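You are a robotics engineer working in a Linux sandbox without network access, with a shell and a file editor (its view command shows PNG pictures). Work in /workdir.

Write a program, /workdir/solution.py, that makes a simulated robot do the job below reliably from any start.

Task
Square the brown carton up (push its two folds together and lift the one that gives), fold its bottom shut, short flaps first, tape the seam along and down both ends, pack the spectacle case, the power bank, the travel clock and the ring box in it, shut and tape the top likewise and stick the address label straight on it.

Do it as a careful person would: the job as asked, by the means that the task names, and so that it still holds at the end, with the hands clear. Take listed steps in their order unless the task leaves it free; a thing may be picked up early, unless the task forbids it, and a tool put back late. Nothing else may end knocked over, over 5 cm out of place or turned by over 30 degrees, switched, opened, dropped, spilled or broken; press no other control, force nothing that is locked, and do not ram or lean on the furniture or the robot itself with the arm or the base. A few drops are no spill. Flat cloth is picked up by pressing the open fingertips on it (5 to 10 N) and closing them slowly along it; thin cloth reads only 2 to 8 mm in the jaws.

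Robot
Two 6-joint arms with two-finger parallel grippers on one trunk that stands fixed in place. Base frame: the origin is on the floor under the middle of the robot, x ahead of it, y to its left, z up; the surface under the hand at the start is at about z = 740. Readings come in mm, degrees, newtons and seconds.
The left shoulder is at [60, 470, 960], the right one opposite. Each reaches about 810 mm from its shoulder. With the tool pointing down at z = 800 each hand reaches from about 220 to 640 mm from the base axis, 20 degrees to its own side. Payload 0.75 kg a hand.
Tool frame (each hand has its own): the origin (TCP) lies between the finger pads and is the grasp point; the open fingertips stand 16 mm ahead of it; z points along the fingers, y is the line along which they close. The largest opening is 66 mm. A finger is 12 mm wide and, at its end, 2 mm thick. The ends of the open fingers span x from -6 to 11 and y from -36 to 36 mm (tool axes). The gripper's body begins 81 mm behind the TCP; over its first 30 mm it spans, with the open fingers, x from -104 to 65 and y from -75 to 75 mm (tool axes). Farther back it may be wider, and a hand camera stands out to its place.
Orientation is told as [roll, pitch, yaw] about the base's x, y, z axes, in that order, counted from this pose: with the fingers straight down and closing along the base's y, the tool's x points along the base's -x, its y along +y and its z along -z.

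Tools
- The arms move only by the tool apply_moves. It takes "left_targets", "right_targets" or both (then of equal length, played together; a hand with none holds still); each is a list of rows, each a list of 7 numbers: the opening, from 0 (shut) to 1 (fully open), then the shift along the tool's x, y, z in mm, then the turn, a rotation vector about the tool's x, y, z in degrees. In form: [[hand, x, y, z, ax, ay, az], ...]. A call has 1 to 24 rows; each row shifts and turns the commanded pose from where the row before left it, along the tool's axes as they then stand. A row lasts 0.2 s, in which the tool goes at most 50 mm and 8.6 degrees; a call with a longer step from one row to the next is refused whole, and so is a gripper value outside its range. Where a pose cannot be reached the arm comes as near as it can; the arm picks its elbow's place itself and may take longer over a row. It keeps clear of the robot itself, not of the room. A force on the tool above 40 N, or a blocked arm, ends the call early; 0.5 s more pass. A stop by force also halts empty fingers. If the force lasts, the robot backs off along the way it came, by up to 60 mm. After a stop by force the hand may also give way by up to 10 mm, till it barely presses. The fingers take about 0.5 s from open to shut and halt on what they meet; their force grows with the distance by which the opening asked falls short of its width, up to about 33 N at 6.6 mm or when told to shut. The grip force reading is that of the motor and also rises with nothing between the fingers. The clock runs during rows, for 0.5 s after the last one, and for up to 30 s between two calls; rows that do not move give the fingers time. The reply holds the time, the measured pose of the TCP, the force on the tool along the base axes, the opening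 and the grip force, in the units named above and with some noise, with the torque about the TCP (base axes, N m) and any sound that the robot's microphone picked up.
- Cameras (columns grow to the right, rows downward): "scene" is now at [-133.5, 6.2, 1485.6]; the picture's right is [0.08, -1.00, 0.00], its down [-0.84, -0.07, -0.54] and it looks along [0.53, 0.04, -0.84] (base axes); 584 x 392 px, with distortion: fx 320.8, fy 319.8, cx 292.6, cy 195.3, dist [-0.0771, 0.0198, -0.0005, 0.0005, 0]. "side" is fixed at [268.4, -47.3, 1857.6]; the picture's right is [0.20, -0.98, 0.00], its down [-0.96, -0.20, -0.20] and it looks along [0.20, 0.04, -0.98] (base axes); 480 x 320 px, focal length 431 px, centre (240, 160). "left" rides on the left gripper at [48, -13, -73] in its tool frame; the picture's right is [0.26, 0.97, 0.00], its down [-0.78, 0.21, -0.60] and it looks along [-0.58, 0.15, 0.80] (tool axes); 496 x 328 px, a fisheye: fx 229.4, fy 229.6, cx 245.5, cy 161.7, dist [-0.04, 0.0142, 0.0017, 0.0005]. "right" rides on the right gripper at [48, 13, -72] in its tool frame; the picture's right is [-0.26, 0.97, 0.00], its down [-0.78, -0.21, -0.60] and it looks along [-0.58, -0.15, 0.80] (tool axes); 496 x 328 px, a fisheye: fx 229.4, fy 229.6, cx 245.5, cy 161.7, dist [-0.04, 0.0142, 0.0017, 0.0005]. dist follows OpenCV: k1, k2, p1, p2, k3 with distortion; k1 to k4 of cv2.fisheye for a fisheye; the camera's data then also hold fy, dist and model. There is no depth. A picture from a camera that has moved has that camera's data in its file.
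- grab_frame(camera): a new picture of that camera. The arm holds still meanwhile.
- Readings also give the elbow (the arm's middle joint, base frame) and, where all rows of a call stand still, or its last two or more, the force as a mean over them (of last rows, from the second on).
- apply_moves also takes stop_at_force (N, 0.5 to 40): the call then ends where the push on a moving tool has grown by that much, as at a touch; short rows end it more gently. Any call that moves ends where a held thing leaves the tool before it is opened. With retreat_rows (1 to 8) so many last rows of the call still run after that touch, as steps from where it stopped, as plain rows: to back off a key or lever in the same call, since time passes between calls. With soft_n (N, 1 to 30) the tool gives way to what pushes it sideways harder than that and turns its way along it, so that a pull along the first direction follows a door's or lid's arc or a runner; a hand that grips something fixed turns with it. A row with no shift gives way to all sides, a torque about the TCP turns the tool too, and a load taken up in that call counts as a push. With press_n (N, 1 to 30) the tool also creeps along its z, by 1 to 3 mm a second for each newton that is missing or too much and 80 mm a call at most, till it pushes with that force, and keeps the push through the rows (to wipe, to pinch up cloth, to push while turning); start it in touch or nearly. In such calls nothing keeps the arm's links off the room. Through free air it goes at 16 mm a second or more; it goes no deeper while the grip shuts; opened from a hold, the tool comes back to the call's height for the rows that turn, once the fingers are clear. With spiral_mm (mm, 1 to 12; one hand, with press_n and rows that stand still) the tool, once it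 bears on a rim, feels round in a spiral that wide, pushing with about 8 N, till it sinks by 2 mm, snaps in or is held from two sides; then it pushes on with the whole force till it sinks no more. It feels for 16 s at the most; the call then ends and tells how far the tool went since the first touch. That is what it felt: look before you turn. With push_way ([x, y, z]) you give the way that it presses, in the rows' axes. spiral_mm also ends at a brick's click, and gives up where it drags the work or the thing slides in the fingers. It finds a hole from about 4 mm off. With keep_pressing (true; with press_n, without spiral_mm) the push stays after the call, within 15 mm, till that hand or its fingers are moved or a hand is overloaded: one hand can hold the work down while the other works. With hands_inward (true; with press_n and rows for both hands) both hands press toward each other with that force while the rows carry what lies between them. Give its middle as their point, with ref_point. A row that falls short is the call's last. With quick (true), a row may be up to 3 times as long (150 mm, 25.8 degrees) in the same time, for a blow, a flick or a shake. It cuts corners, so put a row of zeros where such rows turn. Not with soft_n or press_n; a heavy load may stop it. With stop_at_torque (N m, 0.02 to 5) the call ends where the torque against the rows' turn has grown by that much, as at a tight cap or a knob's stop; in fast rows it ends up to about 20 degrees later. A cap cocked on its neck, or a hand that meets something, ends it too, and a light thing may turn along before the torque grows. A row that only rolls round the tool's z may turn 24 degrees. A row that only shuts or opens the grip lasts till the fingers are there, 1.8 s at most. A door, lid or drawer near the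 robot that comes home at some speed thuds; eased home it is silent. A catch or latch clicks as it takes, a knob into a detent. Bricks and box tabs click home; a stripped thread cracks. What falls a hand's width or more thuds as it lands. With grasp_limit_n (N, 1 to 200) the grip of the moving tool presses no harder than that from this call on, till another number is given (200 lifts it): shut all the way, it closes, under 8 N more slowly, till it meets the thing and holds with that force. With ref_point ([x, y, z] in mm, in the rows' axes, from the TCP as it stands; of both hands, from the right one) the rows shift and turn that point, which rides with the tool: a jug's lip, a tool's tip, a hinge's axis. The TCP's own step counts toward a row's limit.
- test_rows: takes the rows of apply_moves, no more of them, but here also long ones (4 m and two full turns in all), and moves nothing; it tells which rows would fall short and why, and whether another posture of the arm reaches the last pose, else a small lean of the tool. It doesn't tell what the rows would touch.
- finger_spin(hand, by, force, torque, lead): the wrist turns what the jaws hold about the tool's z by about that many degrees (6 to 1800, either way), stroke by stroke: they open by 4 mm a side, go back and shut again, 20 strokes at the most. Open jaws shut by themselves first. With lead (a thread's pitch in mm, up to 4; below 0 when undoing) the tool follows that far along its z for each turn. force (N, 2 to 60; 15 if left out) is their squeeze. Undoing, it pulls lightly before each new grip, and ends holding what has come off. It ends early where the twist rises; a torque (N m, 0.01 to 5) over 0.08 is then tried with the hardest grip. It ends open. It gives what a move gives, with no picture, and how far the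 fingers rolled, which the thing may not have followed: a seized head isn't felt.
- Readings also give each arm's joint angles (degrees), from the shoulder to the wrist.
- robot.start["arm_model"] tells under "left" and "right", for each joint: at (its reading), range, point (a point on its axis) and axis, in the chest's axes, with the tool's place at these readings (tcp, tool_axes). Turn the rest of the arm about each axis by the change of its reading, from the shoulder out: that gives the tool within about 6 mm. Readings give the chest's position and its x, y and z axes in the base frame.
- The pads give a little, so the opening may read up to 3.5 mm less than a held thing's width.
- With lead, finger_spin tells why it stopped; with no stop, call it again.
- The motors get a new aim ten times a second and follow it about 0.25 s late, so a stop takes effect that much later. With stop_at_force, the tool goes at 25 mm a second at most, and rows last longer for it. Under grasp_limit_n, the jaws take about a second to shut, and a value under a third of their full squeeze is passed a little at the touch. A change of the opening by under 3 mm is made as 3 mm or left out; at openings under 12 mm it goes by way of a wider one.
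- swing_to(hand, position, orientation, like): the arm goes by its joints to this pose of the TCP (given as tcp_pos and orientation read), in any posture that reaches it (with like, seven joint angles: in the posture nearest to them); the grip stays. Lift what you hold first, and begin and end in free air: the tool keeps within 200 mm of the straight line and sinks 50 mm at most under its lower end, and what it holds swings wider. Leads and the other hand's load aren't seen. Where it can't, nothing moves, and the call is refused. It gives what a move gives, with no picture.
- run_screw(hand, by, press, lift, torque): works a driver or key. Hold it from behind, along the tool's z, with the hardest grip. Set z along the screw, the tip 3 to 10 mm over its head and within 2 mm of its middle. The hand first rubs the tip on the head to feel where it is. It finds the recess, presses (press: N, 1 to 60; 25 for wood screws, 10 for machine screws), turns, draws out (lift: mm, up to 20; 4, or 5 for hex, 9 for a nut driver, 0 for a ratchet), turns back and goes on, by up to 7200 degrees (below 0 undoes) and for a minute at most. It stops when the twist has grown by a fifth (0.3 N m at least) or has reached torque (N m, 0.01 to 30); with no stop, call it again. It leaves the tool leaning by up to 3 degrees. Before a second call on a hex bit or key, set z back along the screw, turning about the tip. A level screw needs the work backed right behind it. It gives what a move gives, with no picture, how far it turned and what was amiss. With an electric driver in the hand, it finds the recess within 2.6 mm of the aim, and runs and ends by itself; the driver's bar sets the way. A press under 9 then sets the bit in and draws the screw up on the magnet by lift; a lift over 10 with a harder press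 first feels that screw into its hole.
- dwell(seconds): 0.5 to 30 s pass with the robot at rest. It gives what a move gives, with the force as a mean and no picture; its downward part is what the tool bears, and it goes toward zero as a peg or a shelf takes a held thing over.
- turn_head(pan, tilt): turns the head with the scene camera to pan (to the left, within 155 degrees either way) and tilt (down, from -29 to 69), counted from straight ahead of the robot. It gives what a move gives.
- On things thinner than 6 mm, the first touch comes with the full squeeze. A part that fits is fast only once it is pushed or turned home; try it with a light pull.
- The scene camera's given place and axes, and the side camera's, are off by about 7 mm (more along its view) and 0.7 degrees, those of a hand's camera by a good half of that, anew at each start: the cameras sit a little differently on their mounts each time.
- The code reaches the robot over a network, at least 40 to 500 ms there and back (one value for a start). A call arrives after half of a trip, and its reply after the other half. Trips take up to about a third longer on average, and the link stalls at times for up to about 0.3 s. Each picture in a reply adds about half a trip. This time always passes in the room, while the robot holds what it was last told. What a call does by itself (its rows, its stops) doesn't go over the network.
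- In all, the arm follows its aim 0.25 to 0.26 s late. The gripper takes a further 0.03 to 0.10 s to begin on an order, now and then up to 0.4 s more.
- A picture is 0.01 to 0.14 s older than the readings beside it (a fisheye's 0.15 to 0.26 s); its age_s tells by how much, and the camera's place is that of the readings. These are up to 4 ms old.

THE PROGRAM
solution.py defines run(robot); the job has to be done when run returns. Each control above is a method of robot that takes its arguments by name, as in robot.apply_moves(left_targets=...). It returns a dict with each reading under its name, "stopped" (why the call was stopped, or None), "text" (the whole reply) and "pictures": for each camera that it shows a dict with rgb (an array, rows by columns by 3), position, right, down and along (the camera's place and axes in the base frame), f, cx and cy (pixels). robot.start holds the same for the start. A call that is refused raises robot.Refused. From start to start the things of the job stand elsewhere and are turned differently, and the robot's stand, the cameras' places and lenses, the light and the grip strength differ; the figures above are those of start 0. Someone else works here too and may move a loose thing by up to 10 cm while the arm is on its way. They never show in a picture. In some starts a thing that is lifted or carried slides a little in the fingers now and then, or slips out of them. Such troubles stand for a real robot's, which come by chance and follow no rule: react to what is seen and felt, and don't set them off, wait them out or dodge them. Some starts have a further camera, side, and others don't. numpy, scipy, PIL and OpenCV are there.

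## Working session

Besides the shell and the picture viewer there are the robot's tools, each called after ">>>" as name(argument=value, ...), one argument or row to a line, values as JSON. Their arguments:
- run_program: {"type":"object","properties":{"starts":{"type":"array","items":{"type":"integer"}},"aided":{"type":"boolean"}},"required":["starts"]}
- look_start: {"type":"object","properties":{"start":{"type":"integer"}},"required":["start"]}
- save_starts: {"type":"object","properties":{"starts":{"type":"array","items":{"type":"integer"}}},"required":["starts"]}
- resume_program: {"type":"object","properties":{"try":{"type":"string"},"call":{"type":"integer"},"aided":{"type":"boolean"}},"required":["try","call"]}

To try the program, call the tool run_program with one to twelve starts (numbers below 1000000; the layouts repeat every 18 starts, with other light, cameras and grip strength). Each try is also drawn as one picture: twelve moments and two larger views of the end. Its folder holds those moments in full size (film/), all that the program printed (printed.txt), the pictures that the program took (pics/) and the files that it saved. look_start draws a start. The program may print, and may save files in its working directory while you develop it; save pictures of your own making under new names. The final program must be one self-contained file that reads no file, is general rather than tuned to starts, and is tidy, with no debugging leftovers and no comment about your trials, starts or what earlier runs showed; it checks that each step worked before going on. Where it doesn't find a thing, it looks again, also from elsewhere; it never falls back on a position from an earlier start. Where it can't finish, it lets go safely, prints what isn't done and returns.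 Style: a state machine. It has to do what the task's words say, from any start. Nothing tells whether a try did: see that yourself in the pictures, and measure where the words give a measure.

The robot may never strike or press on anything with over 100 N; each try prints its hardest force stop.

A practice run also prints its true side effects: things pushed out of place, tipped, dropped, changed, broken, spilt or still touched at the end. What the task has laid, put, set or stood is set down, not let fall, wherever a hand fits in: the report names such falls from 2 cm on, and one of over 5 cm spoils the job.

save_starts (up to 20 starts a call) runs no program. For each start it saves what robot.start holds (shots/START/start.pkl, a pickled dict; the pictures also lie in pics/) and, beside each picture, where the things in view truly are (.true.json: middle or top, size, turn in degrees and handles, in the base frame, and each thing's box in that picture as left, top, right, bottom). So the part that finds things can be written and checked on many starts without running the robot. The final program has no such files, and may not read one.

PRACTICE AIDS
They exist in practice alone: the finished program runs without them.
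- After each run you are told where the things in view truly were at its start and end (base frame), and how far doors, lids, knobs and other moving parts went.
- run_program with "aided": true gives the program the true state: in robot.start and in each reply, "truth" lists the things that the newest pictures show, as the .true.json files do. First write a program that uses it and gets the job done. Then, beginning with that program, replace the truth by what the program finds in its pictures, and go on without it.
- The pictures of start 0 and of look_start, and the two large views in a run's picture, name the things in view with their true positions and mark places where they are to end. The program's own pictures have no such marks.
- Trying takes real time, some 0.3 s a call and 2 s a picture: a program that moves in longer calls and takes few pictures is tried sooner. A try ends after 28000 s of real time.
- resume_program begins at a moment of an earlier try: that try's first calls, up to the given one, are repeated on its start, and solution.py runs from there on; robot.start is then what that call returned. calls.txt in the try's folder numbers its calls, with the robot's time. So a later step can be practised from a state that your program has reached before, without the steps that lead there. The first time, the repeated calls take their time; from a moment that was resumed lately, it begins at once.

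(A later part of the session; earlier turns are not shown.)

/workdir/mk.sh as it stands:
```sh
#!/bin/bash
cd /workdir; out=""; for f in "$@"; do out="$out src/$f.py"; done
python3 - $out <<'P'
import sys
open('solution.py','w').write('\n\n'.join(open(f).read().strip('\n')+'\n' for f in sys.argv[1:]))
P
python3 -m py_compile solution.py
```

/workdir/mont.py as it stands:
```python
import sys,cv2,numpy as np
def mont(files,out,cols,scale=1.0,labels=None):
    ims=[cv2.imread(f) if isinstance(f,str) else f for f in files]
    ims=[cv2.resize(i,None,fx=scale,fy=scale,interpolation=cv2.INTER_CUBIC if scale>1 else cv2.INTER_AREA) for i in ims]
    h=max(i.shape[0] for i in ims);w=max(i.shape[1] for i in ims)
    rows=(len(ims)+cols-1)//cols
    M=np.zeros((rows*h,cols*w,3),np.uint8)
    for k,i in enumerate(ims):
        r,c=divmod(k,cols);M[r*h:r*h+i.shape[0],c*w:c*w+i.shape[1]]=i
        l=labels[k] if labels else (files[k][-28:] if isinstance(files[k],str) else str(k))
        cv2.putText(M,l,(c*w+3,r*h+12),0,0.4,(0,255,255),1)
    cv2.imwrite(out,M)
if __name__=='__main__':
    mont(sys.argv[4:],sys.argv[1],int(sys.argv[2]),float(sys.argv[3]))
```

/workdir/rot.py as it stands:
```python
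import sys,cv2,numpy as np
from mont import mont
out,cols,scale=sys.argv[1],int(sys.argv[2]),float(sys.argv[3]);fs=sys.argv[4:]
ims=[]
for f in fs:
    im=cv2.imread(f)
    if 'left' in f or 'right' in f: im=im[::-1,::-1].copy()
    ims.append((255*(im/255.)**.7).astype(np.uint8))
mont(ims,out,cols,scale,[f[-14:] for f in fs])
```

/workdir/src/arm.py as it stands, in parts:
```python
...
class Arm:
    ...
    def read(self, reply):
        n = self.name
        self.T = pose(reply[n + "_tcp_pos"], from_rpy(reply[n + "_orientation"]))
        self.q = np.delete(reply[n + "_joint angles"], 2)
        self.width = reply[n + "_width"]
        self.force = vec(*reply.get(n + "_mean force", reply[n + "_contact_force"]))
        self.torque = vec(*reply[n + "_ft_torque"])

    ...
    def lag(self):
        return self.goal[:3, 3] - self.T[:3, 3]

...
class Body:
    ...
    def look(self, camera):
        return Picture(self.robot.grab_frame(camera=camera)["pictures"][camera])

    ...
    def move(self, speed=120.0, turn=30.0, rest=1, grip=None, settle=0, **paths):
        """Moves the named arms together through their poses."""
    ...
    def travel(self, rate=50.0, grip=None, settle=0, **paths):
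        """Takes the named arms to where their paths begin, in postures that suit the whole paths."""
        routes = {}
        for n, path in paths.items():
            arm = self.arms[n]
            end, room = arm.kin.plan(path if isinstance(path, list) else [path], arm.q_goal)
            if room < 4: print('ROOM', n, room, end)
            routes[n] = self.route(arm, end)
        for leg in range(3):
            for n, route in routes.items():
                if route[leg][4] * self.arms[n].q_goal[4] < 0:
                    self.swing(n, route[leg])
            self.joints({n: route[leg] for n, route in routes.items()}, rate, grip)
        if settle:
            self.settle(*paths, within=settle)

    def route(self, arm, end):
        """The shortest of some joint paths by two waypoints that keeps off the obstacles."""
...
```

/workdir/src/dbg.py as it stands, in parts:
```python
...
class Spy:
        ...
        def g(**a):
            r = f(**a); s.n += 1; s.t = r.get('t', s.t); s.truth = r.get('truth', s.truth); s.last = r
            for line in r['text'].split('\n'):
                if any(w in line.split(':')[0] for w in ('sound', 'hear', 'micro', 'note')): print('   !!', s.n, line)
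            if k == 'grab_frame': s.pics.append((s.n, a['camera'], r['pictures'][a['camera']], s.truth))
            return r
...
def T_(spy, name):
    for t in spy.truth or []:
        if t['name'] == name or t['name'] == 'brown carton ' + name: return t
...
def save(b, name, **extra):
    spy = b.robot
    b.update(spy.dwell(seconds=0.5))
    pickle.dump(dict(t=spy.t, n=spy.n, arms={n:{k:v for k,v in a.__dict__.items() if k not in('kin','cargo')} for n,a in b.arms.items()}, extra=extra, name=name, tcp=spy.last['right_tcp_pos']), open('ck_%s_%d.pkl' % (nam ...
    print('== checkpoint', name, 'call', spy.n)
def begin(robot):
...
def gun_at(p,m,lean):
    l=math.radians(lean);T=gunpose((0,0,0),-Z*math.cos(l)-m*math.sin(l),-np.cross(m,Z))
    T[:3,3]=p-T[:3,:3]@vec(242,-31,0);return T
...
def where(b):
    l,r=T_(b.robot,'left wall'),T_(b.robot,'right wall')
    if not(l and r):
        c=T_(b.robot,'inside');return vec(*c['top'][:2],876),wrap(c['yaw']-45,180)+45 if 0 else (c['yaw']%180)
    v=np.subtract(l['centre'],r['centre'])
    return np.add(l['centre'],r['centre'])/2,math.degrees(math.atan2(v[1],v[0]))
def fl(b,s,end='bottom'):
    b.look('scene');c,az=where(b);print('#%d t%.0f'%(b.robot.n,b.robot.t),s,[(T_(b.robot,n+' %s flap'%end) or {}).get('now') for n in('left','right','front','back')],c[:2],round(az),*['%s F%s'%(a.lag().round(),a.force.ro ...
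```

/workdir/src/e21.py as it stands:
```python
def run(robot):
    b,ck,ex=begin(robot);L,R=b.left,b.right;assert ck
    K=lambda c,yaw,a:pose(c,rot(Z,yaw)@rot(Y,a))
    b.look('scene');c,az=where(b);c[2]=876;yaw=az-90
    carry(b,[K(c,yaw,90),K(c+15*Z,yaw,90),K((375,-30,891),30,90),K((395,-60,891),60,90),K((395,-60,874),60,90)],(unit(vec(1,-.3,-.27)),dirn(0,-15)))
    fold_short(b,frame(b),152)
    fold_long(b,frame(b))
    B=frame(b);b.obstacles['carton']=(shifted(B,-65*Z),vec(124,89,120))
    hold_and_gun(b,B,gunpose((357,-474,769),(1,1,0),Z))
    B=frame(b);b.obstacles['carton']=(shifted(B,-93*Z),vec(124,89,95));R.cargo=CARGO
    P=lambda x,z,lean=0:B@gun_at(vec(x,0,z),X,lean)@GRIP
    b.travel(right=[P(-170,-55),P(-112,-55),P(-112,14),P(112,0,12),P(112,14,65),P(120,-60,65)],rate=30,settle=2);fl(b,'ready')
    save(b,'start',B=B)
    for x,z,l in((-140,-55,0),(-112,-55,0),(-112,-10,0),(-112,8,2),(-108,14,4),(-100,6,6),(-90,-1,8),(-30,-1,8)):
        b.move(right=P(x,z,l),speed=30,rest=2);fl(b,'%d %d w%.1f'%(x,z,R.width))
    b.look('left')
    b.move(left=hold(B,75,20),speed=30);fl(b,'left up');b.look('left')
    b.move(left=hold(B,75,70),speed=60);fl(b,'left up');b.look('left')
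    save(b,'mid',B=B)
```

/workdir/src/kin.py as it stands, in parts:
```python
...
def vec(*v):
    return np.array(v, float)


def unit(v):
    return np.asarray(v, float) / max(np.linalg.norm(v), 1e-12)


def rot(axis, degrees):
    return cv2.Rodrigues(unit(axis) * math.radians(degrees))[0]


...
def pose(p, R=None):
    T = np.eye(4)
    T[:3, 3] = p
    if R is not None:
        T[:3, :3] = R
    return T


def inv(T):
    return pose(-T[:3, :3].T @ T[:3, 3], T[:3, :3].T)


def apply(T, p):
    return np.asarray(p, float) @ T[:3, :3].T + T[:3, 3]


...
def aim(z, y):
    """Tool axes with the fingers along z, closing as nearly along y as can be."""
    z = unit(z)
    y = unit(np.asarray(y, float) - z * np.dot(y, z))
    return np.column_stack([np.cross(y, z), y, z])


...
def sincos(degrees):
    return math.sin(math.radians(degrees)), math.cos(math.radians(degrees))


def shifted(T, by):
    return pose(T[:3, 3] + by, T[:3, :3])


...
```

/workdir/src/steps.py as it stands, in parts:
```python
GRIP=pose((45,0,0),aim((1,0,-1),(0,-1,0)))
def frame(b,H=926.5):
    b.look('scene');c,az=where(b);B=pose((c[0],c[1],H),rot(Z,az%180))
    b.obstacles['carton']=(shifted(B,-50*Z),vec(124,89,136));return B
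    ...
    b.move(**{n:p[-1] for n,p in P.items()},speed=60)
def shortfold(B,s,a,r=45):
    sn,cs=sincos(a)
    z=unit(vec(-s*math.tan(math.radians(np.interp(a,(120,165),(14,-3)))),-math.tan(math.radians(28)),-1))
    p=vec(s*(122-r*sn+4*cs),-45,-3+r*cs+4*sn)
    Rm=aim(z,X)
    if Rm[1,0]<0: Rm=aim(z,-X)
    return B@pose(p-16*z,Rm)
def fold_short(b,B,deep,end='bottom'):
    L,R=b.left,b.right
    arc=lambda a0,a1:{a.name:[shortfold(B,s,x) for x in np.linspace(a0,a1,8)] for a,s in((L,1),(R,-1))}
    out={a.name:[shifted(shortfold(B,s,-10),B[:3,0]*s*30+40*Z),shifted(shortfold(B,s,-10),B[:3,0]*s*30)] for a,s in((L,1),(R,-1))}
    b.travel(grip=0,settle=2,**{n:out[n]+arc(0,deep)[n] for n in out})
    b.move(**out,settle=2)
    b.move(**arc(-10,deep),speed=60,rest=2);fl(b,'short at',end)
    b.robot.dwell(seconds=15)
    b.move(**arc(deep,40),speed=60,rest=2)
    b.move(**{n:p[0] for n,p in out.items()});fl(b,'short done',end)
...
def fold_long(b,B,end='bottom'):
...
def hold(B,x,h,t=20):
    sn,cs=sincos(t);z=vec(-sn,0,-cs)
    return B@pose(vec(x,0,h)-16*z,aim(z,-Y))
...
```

>>> resume_program(
  try="040_start10",
  call=106,
  aided=true,
)

```text
start 10: the program ran to its end; ended at 418 s after 39 calls; force stops 0; side effects: none; picture: runs/049_start10/film.png
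truly, at the start (base frame, mm): brown carton middle [445.0, 45.0, 742.0], turned -90.0 degrees; spectacle case middle [487.0, 369.0, 757.0], turned -67.0 degrees; brown carton inside top [400.0, 45.0, 828.0], turned -90.0 degrees; power bank middle [599.0, 281.0, 751.0], turned -61.0 degrees; travel clock middle [296.0, 381.0, 753.0], turned -83.0 degrees; ring box middle [384.0, 406.0, 757.0], turned -53.0 degrees; address label middle [605.0, -410.0, 815.0], turned -90.0 degrees; brown carton front bottom flap middle [351.0, 45.0, 742.0], turned to 0.0 degrees (shut 90.0, open 0.0); brown carton back bottom flap middle [351.0, -125.0, 752.0], turned to 0.0 degrees (shut 90.0, open 0.0); brown carton left bottom flap middle [355.0, 80.0, 749.0], turned to 0.0 degrees (shut 90.0, open 0.0); brown carton left wall middle [445.0, 80.0, 749.0], turned to 2.0 degrees (shut 90.0, open 0.0); brown carton back wall middle [445.0, -125.0, 752.0], turned to 178.0 degrees (shut 90.0, open 0.0); brown carton front top flap middle [539.0, 45.0, 742.0], turned to 0.0 degrees (shut 90.0, open 0.0); brown carton left top flap middle [535.0, 80.0, 749.0], turned to 0.0 degrees (shut 90.0, open 0.0); brown carton back top flap middle [539.0, -125.0, 752.0], turned to 0.0 degrees (shut 90.0, open 0.0); red tape gun middle [411.0, -396.0, 769.0], turned 45.0 degrees
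truly, at the end (base frame, mm): brown carton middle [336.0, -149.0, 876.0], turned -39.0 degrees; spectacle case middle [487.0, 369.0, 757.0], turned -67.0 degrees; brown carton inside top [391.0, -82.0, 921.0], turned -39.0 degrees; power bank middle [599.0, 281.0, 751.0], turned -61.0 degrees; travel clock middle [296.0, 381.0, 753.0], turned -83.0 degrees; ring box middle [384.0, 406.0, 757.0], turned -53.0 degrees; address label middle [605.0, -410.0, 815.0], turned -90.0 degrees; brown carton right bottom flap middle [456.0, -132.0, 929.0], turned to 82.3 degrees (shut 90.0, open 0.0); brown carton left bottom flap middle [331.0, -35.0, 928.0], turned to 84.0 degrees (shut 90.0, open 0.0); brown carton back bottom flap middle [450.0, -17.0, 970.0], turned to -1.1 degrees (shut 90.0, open 0.0); brown carton right wall middle [488.0, -160.0, 876.0], turned to 87.8 degrees (shut 90.0, open 0.0); brown carton left wall middle [298.0, -7.0, 876.0], turned to 87.8 degrees (shut 90.0, open 0.0); brown carton back wall middle [450.0, -18.0, 876.0], turned to 92.2 degrees (shut 90.0, open 0.0); brown carton front bottom flap middle [336.0, -150.0, 970.0], turned to -1.1 degrees (shut 90.0, open 0.0); brown carton right top flap middle [488.0, -160.0, 787.0], turned to -0.0 degrees (shut 90.0, open 0.0); brown carton left top flap middle [298.0, -7.0, 787.0], turned to -0.0 degrees (shut 90.0, open 0.0)
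truly, parts that move: brown carton front bottom flap turns from 90 (shut) to 0 (open) degrees: 0 at the start, -1.5 to 1 on the way, -1.1 at the end; brown carton back bottom flap turns from 90 (shut) to 0 (open) degrees: 0 at the start, -1.4 to 0 on the way, -1.1 at the end; brown carton left bottom flap turns from 90 (shut) to 0 (open) degrees: 0 at the start, -4.1 to 138.2 on the way, 84 at the end; brown carton left wall turns from 90 (shut) to 0 (open) degrees: 2 at the start, 2 to 133.5 on the way, 87.8 at the end; brown carton back wall turns from 90 (shut) to 0 (open) degrees: 178 at the start, 46.5 to 178 on the way, 92.2 at the end; brown carton front top flap turns from 90 (shut) to 0 (open) degrees: 0 at the start, 0 to 2.3 on the way, 1 at the end; brown carton left top flap turns from 90 (shut) to 0 (open) degrees: 0 at the start, 0 to 0 on the way, -0 at the end; brown carton back top flap turns from 90 (shut) to 0 (open) degrees: 0 at the start, 0 to 2.6 on the way, 1.2 at the end
resumed /workdir/runs/040_start10/ck_short_106.pkl
#110 t177 at [136.5, 125.9]
#112 t208 held 30 [138.2, 130.3]
#114 t209    back 240 [84.0, 78.9]
#116 t212 at [133.9, 128.5]
#117 t212 held 0 [133.9, 128.6]
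#120 t224    back 10 [84.0, 78.8]
#122 t226 at [135.0, 130.5]
#124 t257 held 30 [136.4, 133.5]
#126 t260    back 60 [84.0, 81.0]
#128 t263 at [132.8, 130.0]
#133 t386 held 120 [136.2, 135.4]
#135 t388    back 240 [90.4, 91.4]
#137 t390 at [129.4, 134.3]
#138 t390 held 0 [129.4, 134.3]
#140 t393    back 240 [84.0, 82.2]
#142 t395 at [107.3, 100.2]
#145 t418    back [84.0, 82.3]
```

```bash
cd /workdir
python3 - <<'E'
s=open('/workdir/src/steps.py').read()
s=s.replace("def shortfold(B,s,a,r=45):","def shortfold(B,s,a,r=50):").replace("-math.tan(math.radians(28)),-1))","-math.tan(math.radians(30)),-1))")
s=s.replace("""B[:3,0]*s*30+40*Z),shifted(shortfold(B,s,-10),B[:3,0]*s*30)]""","""B[:3,0]*s*15+15*Z),shifted(shortfold(B,s,-10),B[:3,0]*s*15)]""")
s=s.replace("""    b.move(**arc(-10,deep),speed=60,rest=2);fl(b,'short at',end)
    b.robot.dwell(seconds=15)
""","""    a0=-10
    for a1,F in((2,0),(50,3),(100,6),(deep,8)):
        sn,cs=sincos((a0+a1)/2)
        for a,s in((L,1),(R,-1)): a.push=B[:3,:3]@vec(-s*cs,0,-sn)*F
        b.move(**arc(a0,a1),speed=60,rest=1);a0=a1
    fl(b,'short at',end);sn,cs=sincos(deep)
    for a,s in((L,1),(R,-1)): a.push=B[:3,:3]@vec(-s*cs,0,-sn)*12
    b.move(**{a.name:a.goal for a in(L,R)},rest=4);fl(b,'short push',end)
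    b.robot.dwell(seconds=15)
    L.push=R.push=np.zeros(3)
""")
open('/workdir/src/steps.py','w').write(s)
s=open('/workdir/src/arm.py').read()
s=s.replace("""            routes[n] = self.route(arm, end)
""","""            routes[n] = self.route(arm, end)
            arm.trim[:] = 0
""")
open('/workdir/src/arm.py','w').write(s)
s=open('/workdir/src/e21.py').read()
s=s.replace("    fold_long(b,frame(b))\n","    save(b,'short')\n    fold_long(b,frame(b));assert T_(b.robot,'front bottom flap')['now']>45\n")
open('/workdir/src/e21.py','w').write(s)
E
./mk.sh kin cam arm dbg steps e21
```

```text
(no output)
```

>>> resume_program(
  try="037_start10",
  call=73,
  aided=true,
)

```text
start 10: the program ran to its end; ended at 318 s after 105 calls; force stops 0; side effects: parcel gun is still touched; picture: runs/050_start10/film.png
truly, at the start (base frame, mm): brown carton middle [445.0, 45.0, 742.0], turned -90.0 degrees; spectacle case middle [487.0, 369.0, 757.0], turned -67.0 degrees; brown carton inside top [400.0, 45.0, 828.0], turned -90.0 degrees; power bank middle [599.0, 281.0, 751.0], turned -61.0 degrees; travel clock middle [296.0, 381.0, 753.0], turned -83.0 degrees; ring box middle [384.0, 406.0, 757.0], turned -53.0 degrees; address label middle [605.0, -410.0, 815.0], turned -90.0 degrees; brown carton front bottom flap middle [351.0, 45.0, 742.0], turned to 0.0 degrees (shut 90.0, open 0.0); brown carton back bottom flap middle [351.0, -125.0, 752.0], turned to 0.0 degrees (shut 90.0, open 0.0); brown carton left bottom flap middle [355.0, 80.0, 749.0], turned to 0.0 degrees (shut 90.0, open 0.0); brown carton left wall middle [445.0, 80.0, 749.0], turned to 2.0 degrees (shut 90.0, open 0.0); brown carton back wall middle [445.0,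 -125.0, 752.0], turned to 178.0 degrees (shut 90.0, open 0.0); brown carton front top flap middle [539.0, 45.0, 742.0], turned to 0.0 degrees (shut 90.0, open 0.0); brown carton left top flap middle [535.0, 80.0, 749.0], turned to 0.0 degrees (shut 90.0, open 0.0); brown carton back top flap middle [539.0, -125.0, 752.0], turned to 0.0 degrees (shut 90.0, open 0.0); red tape gun middle [411.0, -396.0, 769.0], turned 45.0 degrees
truly, at the end (base frame, mm): brown carton middle [344.0, -122.0, 876.0], turned -36.0 degrees; spectacle case middle [487.0, 369.0, 757.0], turned -67.0 degrees; brown carton inside top [395.0, -52.0, 921.0], turned -36.0 degrees; power bank middle [599.0, 281.0, 751.0], turned -61.0 degrees; travel clock middle [296.0, 381.0, 753.0], turned -83.0 degrees; ring box middle [384.0, 406.0, 757.0], turned -53.0 degrees; address label middle [605.0, -410.0, 815.0], turned -90.0 degrees; red tape gun middle [439.0, -84.0, 1088.0], turned -1.0 degrees; brown carton left bottom flap middle [333.0, -9.0, 919.0], turned to 95.2 degrees (shut 90.0, open 0.0); brown carton back bottom flap middle [426.0, -20.0, 927.0], turned to 90.2 degrees (shut 90.0, open 0.0); brown carton front bottom flap middle [369.0, -87.0, 927.0], turned to 90.3 degrees (shut 90.0, open 0.0); brown carton left wall middle [299.0, 18.0, 876.0], turned to 87.7 degrees (shut 90.0, open 0.0); brown carton back wall middle [451.0, 15.0, 876.0], turned to 92.3 degrees (shut 90.0, open 0.0); brown carton right bottom flap middle [462.0, -98.0, 923.0], turned to 90.0 degrees (shut 90.0, open 0.0); brown carton left top flap middle [299.0, 18.0, 787.0], turned to 0.0 degrees (shut 90.0, open 0.0); brown carton right wall middle [497.0, -125.0, 876.0], turned to 87.7 degrees (shut 90.0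, open 0.0)
truly, parts that move: brown carton front bottom flap turns from 90 (shut) to 0 (open) degrees: 0 at the start, -1.4 to 90.4 on the way, 90.3 at the end; brown carton back bottom flap turns from 90 (shut) to 0 (open) degrees: 0 at the start, -0.4 to 90.3 on the way, 90.2 at the end; brown carton left bottom flap turns from 90 (shut) to 0 (open) degrees: 0 at the start, -11 to 156.1 on the way, 95.2 at the end; brown carton left wall turns from 90 (shut) to 0 (open) degrees: 2 at the start, 2 to 91.8 on the way, 87.7 at the end; brown carton back wall turns from 90 (shut) to 0 (open) degrees: 178 at the start, 88.2 to 178 on the way, 92.3 at the end; brown carton front top flap turns from 90 (shut) to 0 (open) degrees: 0 at the start, -0.8 to 1.4 on the way, 1 at the end; brown carton left top flap turns from 90 (shut) to 0 (open) degrees: 0 at the start, 0 to 0 on the way, 0 at the end; brown carton back top flap turns from 90 (shut) to 0 (open) degrees: 0 at the start, 0 to 2 on the way, 0.5 at the end
rt done [95.4, 89.9, -1.4, -0.4] [397. -59.] 147 [2. 0. 1.] F[  5. -18.   2.] [ 1.  0. -5.] F[-22. -11.  -7.]
== checkpoint short call 105
TIGHT left [-9, 281, 3]
#116 t212 long 2 [95.3, 89.8, -0.3, -0.4] [396.5 -56. ] 146 [ 0. -1.  1.] F[-9.  9. -2.] [ 1. -1.  2.] F[-7. -9. -4.]
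#118 t214 long 25 [95.3, 89.8, 19.7, 17.1] [398. -52.] 144 [-1. -3. -1.] F[-6. 15.  0.] [-0. -2.  1.] F[-10. -14.   1.]
#120 t216 long 50 [95.3, 89.8, 44.4, 44.2] [398. -52.] 144 [ 2. -0. -2.] F[5. 3. 8.] [ 0. -1.  1.] F[ -8. -13.   3.]
#122 t218 long 70 [95.3, 89.8, 65.1, 68.4] [398.  -51.5] 144 [ 4.  1. -0.] F[ 6. -3.  9.] [ 0. -1. -2.] F[ -6. -10.   6.]
#124 t220 long 90 [95.3, 91.1, 90.4, 90.3] [398. -52.] 144 [ 4.  0. -0.] F[ 3. -3. 14.] [ 1.  0. -3.] F[ 3.  1. 17.]
#127 t234 long done [95.3, 90.1, 53.3, 53.3] [397.  -53.5] 144 [ 1. -1.  3.] F[-1.  0. -6.] [ 0. -2.  1.] F[ 6. 10.  0.]
#138 t259 hold [95.3, 90.0, 90.2, 90.3] [394. -51.] 144 [ -2.   1. -21.] F[-1. -4. 23.] [-1. -1. -1.] F[ 2. -1. -7.]
#153 t292 ready [95.2, 90.0, 90.2, 90.3] [395. -52.] 144 [ -2.   1. -21.] F[-4.  2. 19.] [ 1. -1.  4.] F[13.  6. -3.]
== checkpoint start call 154
#156 t295 -140 -55 w21.7 [95.2, 90.0, 90.2, 90.3] [397.5 -53.5] 144 [ -2.   1. -21.] F[-4.  2. 19.] [-1.  1.  2.] F[19.  8.  0.]
#158 t297 -112 -55 w22.0 [95.2, 90.0, 90.2, 90.3] [397.5 -53.5] 144 [ -2.   1. -21.] F[-4.  3. 19.] [-8. 11. -2.] F[21.  5.  0.]
   !! 159 heard: rip, rip
#160 t300 -112 -10 w22.1 [95.2, 90.0, 90.2, 90.3] [395. -52.] 144 [ -2.   1. -21.] F[-5.  3. 18.] [-7. 10. -0.] F[  1.  -6. -12.]
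#162 t302 -112 8 w21.7 [95.2, 90.0, 90.2, 90.3] [395. -52.] 144 [ -2.   1. -21.] F[-3.  2. 18.] [ 1.  2. -3.] F[  1.  -0. -11.]
#164 t304 -108 14 w21.7 [95.2, 90.0, 90.2, 90.3] [395. -52.] 144 [ -2.   1. -21.] F[-4.  2. 18.] [-0.  1. -0.] F[18. 10.  4.]
#166 t306 -100 6 w21.7 [95.2, 90.0, 90.3, 90.3] [395. -52.] 144 [ -2.   1. -21.] F[-3.  3. 18.] [ 1.  0. -5.] F[16. 10.  4.]
#168 t308 -90 -1 w21.7 [95.2, 90.0, 90.3, 90.3] [395. -52.] 144 [ -2.   1. -21.] F[-4.  2. 18.] [  2.   1. -12.] F[14. 10.  6.]
   !! 169 heard: rip
#170 t312 -30 -1 w21.7 [95.2, 90.0, 90.3, 90.3] [395. -52.] 144 [ -2.   2. -21.] F[-4.  2. 18.] [  3.   1. -12.] F[12. 12.  6.]
   !! 172 heard: snap, rip
#173 t314 left up [95.2, 90.0, 90.3, 90.3] [395. -52.] 144 [-0. -1. -1.] F[ 0.  3. -7.] [  3.   1. -12.] F[9. 9. 3.]
#176 t316 left up [95.2, 90.0, 90.3, 90.3] [398. -53.] 144 [-0. -1.  1.] F[-0.  2. -6.] [  4.   1. -12.] F[7. 8. 1.]
== checkpoint mid call 178
```

```bash
cd /workdir; cut -c1-170 runs/050*/printed.txt | head -14
```

```text
resumed /workdir/runs/037_start10/ck_stood_73.pkl
#98 t164 short at [155.0, 147.3, None, -0.4] [398.5 -60. ] 147 [-2.  1. -4.] F[-2. 14.  4.] [ 0. -0. -8.] F[6. 8. 3.]
#100 t166 short push [155.9, 147.4, None, -0.4] [398.5 -60. ] 147 [-1. -0. -3.] F[5. 6. 3.] [ 0. -1. -8.] F[ 1. 14.  3.]
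#104 t186 short done [95.4, 89.9, -1.4, -0.4] [397. -59.] 147 [2. 0. 1.] F[  5. -18.   2.] [ 1.  0. -5.] F[-22. -11.  -7.]
== checkpoint short call 105
TIGHT left [-9, 281, 3]
#116 t212 long 2 [95.3, 89.8, -0.3, -0.4] [396.5 -56. ] 146 [ 0. -1.  1.] F[-9.  9. -2.] [ 1. -1.  2.] F[-7. -9. -4.]
#118 t214 long 25 [95.3, 89.8, 19.7, 17.1] [398. -52.] 144 [-1. -3. -1.] F[-6. 15.  0.] [-0. -2.  1.] F[-10. -14.   1.]
#120 t216 long 50 [95.3, 89.8, 44.4, 44.2] [398. -52.] 144 [ 2. -0. -2.] F[5. 3. 8.] [ 0. -1.  1.] F[ -8. -13.   3.]
#122 t218 long 70 [95.3, 89.8, 65.1, 68.4] [398.  -51.5] 144 [ 4.  1. -0.] F[ 6. -3.  9.] [ 0. -1. -2.] F[ -6. -10.   6.]
#124 t220 long 90 [95.3, 91.1, 90.4, 90.3] [398. -52.] 144 [ 4.  0. -0.] F[ 3. -3. 14.] [ 1.  0. -3.] F[ 3.  1. 17.]
#127 t234 long done [95.3, 90.1, 53.3, 53.3] [397.  -53.5] 144 [ 1. -1.  3.] F[-1.  0. -6.] [ 0. -2.  1.] F[ 6. 10.  0.]
#138 t259 hold [95.3, 90.0, 90.2, 90.3] [394. -51.] 144 [ -2.   1. -21.] F[-1. -4. 23.] [-1. -1. -1.] F[ 2. -1. -7.]
#153 t292 ready [95.2, 90.0, 90.2, 90.3] [395. -52.] 144 [ -2.   1. -21.] F[-4.  2. 19.] [ 1. -1.  4.] F[13.  6. -3.]
```

```bash
cd /workdir; f=($(ls runs/050*/pics/*left.png)); g=($(ls runs/050*/pics/*scene.png)); python3 rot.py v/m.png 3 1.2 ${f[-3]} ${f[-2]} ${f[-1]} ${g[-3]} ${g[-2]} ${g[-1]}
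```

```text
(no output)
```

View /workdir/v/m.png

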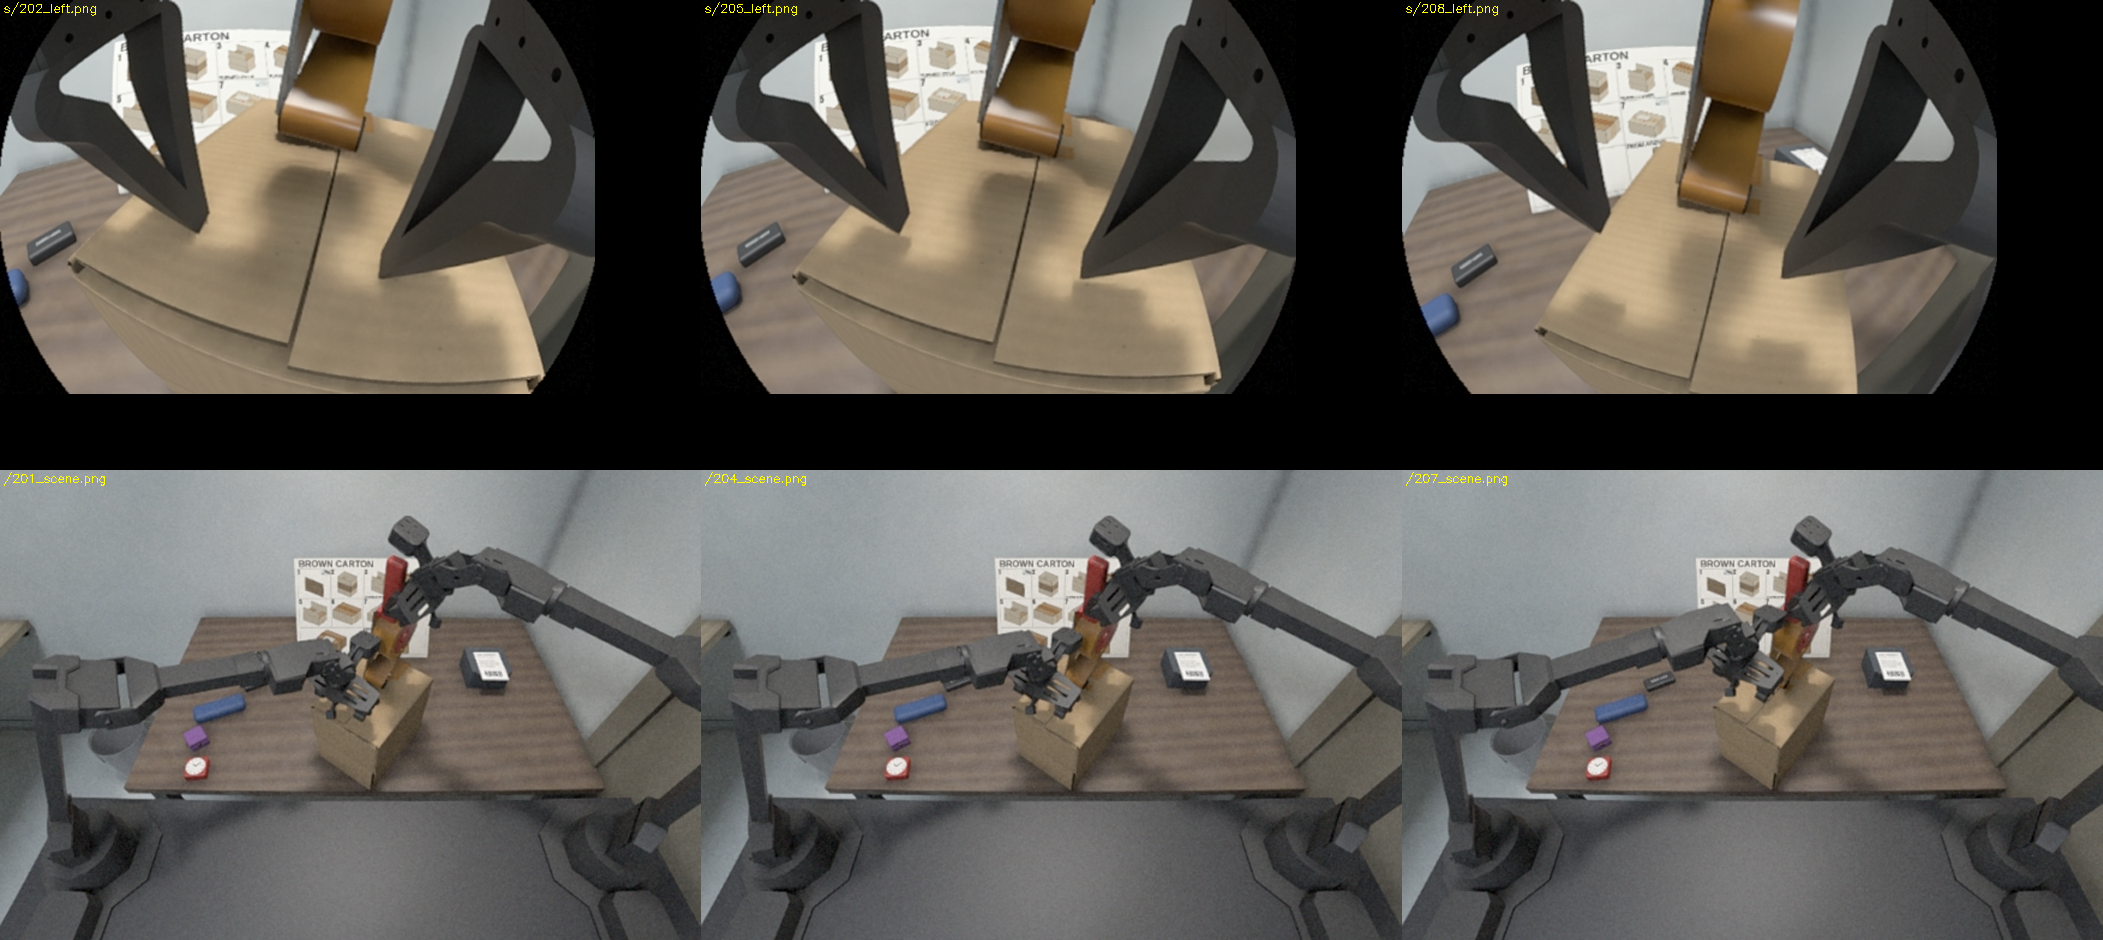

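```bash
cd /workdir
cat > src/e23.py <<'E'
def run(robot):
    b,ck,ex=begin(robot);L,R=b.left,b.right;assert ck
    B=ex['B'];B=pose((396.5,-53,926.5),rot(Z,144))
    P=lambda x,z,lean=0:B@gun_at(vec(x,11,z),X,lean)@GRIP
    def go(*steps):
        for x,z,l in steps:
            b.move(right=P(x,z,l),speed=30,turn=15,rest=2);b.look('scene');g=T_(b.robot,'red tape gun');c,az=where(b)
            print('#%d'%b.robot.n,(x,z,l),'w%.1f'%R.width,'lag',(B[:3,:3].T@R.lag()).round(),g and (apply(inv(B),g['centre']).round(),g['tilt']),c[:2],round(az))
    go((-140,-55,0),(-112,-55,0),(-112,-10,0),(-112,8,2),(-108,12,4),(-90,-1,8),(-30,-1,8));b.look('left')
    z=unit(vec(-.3,.2,-1));side=B@pose(vec(10,-48,-14)-16*z,aim(z,-X if 0 else X))
    away=B@pose(vec(40,-150,70)-16*z,aim(z,-Y))
    b.move(left=[hold(B,85,50),away]);b.look('left')
    go((30,-1,8),(105,-1,10),(108,14,10),(108,14,65));b.look('left')
    print([(T_(b.robot,n+' bottom flap') or {}).get('now') for n in('left','right','front','back')])
    b.travel(left=[shifted(side,60*Z),side]);b.look('left')
    b.move(left=side,speed=40,rest=2);b.look('left');fl(b,'rehold')
    save(b,'edge',B=B)
    go((108,4,65),(124,4,65),(136,0,65),(136,-12,65),(122,-20,65),(120,-40,65),(120,-65,65));b.look('left')
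    save(b,'down',B=B)
    go((120,-65,50),(120,-65,40),(120,-65,30),(120,-65,20),(150,-65,20),(180,-40,20))
E
./mk.sh kin cam arm dbg steps e23
```

```text
(no output)
```

>>> resume_program(
  try="050_start10",
  call=154,
  aided=true,
)

```text
start 10: the program crashed; ended at 293 s after 0 calls; force stops 0; side effects: parcel back bottom is still touched; parcel front bottom is still touched; parcel gun is still touched; picture: runs/051_start10/film.png
truly, at the start (base frame, mm): brown carton middle [445.0, 45.0, 742.0], turned -90.0 degrees; spectacle case middle [487.0, 369.0, 757.0], turned -67.0 degrees; brown carton inside top [400.0, 45.0, 828.0], turned -90.0 degrees; power bank middle [599.0, 281.0, 751.0], turned -61.0 degrees; travel clock middle [296.0, 381.0, 753.0], turned -83.0 degrees; ring box middle [384.0, 406.0, 757.0], turned -53.0 degrees; address label middle [605.0, -410.0, 815.0], turned -90.0 degrees; brown carton front bottom flap middle [351.0, 45.0, 742.0], turned to 0.0 degrees (shut 90.0, open 0.0); brown carton back bottom flap middle [351.0, -125.0, 752.0], turned to 0.0 degrees (shut 90.0, open 0.0); brown carton left bottom flap middle [355.0, 80.0, 749.0], turned to 0.0 degrees (shut 90.0, open 0.0); brown carton left wall middle [445.0, 80.0, 749.0], turned to 2.0 degrees (shut 90.0, open 0.0); brown carton back wall middle [445.0, -125.0, 752.0], turned to 178.0 degrees (shut 90.0, open 0.0); brown carton front top flap middle [539.0, 45.0, 742.0], turned to 0.0 degrees (shut 90.0, open 0.0); brown carton left top flap middle [535.0, 80.0, 749.0], turned to 0.0 degrees (shut 90.0, open 0.0); brown carton back top flap middle [539.0, -125.0, 752.0], turned to 0.0 degrees (shut 90.0, open 0.0); red tape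 gun middle [411.0, -396.0, 769.0], turned 45.0 degrees
truly, at the end (base frame, mm): brown carton middle [344.0, -121.0, 876.0], turned -36.0 degrees; spectacle case middle [487.0, 369.0, 757.0], turned -67.0 degrees; brown carton inside top [395.0, -51.0, 921.0], turned -36.0 degrees; power bank middle [599.0, 281.0, 751.0], turned -61.0 degrees; travel clock middle [296.0, 381.0, 753.0], turned -83.0 degrees; ring box middle [384.0, 406.0, 757.0], turned -53.0 degrees; address label middle [605.0, -410.0, 815.0], turned -90.0 degrees; brown carton left bottom flap middle [333.0, -8.0, 919.0], turned to 95.2 degrees (shut 90.0, open 0.0); red tape gun middle [571.0, -181.0, 1015.0], turned 66.0 degrees; brown carton left wall middle [299.0, 19.0, 876.0], turned to 87.7 degrees (shut 90.0, open 0.0); brown carton back bottom flap middle [426.0, -20.0, 927.0], turned to 90.3 degrees (shut 90.0, open 0.0); brown carton front bottom flap middle [369.0, -86.0, 927.0], turned to 90.2 degrees (shut 90.0, open 0.0); brown carton back wall middle [451.0, 15.0, 876.0], turned to 92.3 degrees (shut 90.0, open 0.0); brown carton right bottom flap middle [462.0, -98.0, 923.0], turned to 90.0 degrees (shut 90.0, open 0.0); brown carton left top flap middle [299.0, 19.0, 786.0], turned to 0.0 degrees (shut 90.0, open 0.0); brown carton back top flap middle [451.0, 15.0, 783.0], turned to 0.5 degrees (shut 90.0, open 0.0)
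truly, parts that move: brown carton front bottom flap turns from 90 (shut) to 0 (open) degrees: 0 at the start, -1.4 to 90.4 on the way, 90.2 at the end; brown carton back bottom flap turns from 90 (shut) to 0 (open) degrees: 0 at the start, -0.4 to 90.3 on the way, 90.3 at the end; brown carton left bottom flap turns from 90 (shut) to 0 (open) degrees: 0 at the start, -11 to 156.1 on the way, 95.2 at the end; brown carton left wall turns from 90 (shut) to 0 (open) degrees: 2 at the start, 2 to 91.8 on the way, 87.7 at the end; brown carton back wall turns from 90 (shut) to 0 (open) degrees: 178 at the start, 88.2 to 178 on the way, 92.3 at the end; brown carton front top flap turns from 90 (shut) to 0 (open) degrees: 0 at the start, -0.3 to 1.4 on the way, 1.3 at the end; brown carton left top flap turns from 90 (shut) to 0 (open) degrees: 0 at the start, 0 to 0 on the way, 0 at the end; brown carton back top flap turns from 90 (shut) to 0 (open) degrees: 0 at the start, -0.1 to 1.8 on the way, 0.5 at the end
NO CHECKPOINT at 292.7
Traceback (most recent call last):
  File "solution.py", line 606, in run
    b,ck,ex=begin(robot);L,R=b.left,b.right;assert ck
                                                   ^^
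AssertionError
```

```bash
cd /workdir; cut -c1-170 runs/051*/printed.txt | head -22;  f=($(ls runs/051*/pics/*left.png)); g=($(ls runs/051*/pics/*scene.png)); python3 rot.py v/m.png 3 1.1 ${f[0]} ${f[2]} ${f[4]} ${g[8]} ${g[11]} ${g[-1]}
```

```text
NO CHECKPOINT at 292.7
Traceback (most recent call last):
  File "solution.py", line 606, in run
    b,ck,ex=begin(robot);L,R=b.left,b.right;assert ck
                                                   ^^
AssertionErrorls: cannot access 'runs/051*/pics/*left.png': No such file or directory
ls: cannot access 'runs/051*/pics/*scene.png': No such file or directory
bash: g: bad array subscript
Traceback (most recent call last):
  File "/workdir/rot.py", line 9, in <module>
    mont(ims,out,cols,scale,[f[-14:] for f in fs])
    ~~~~^^^^^^^^^^^^^^^^^^^^^^^^^^^^^^^^^^^^^^^^^^
  File "/workdir/mont.py", line 5, in mont
    h=max(i.shape[0] for i in ims);w=max(i.shape[1] for i in ims)
ValueError: max() iterable argument is empty
```

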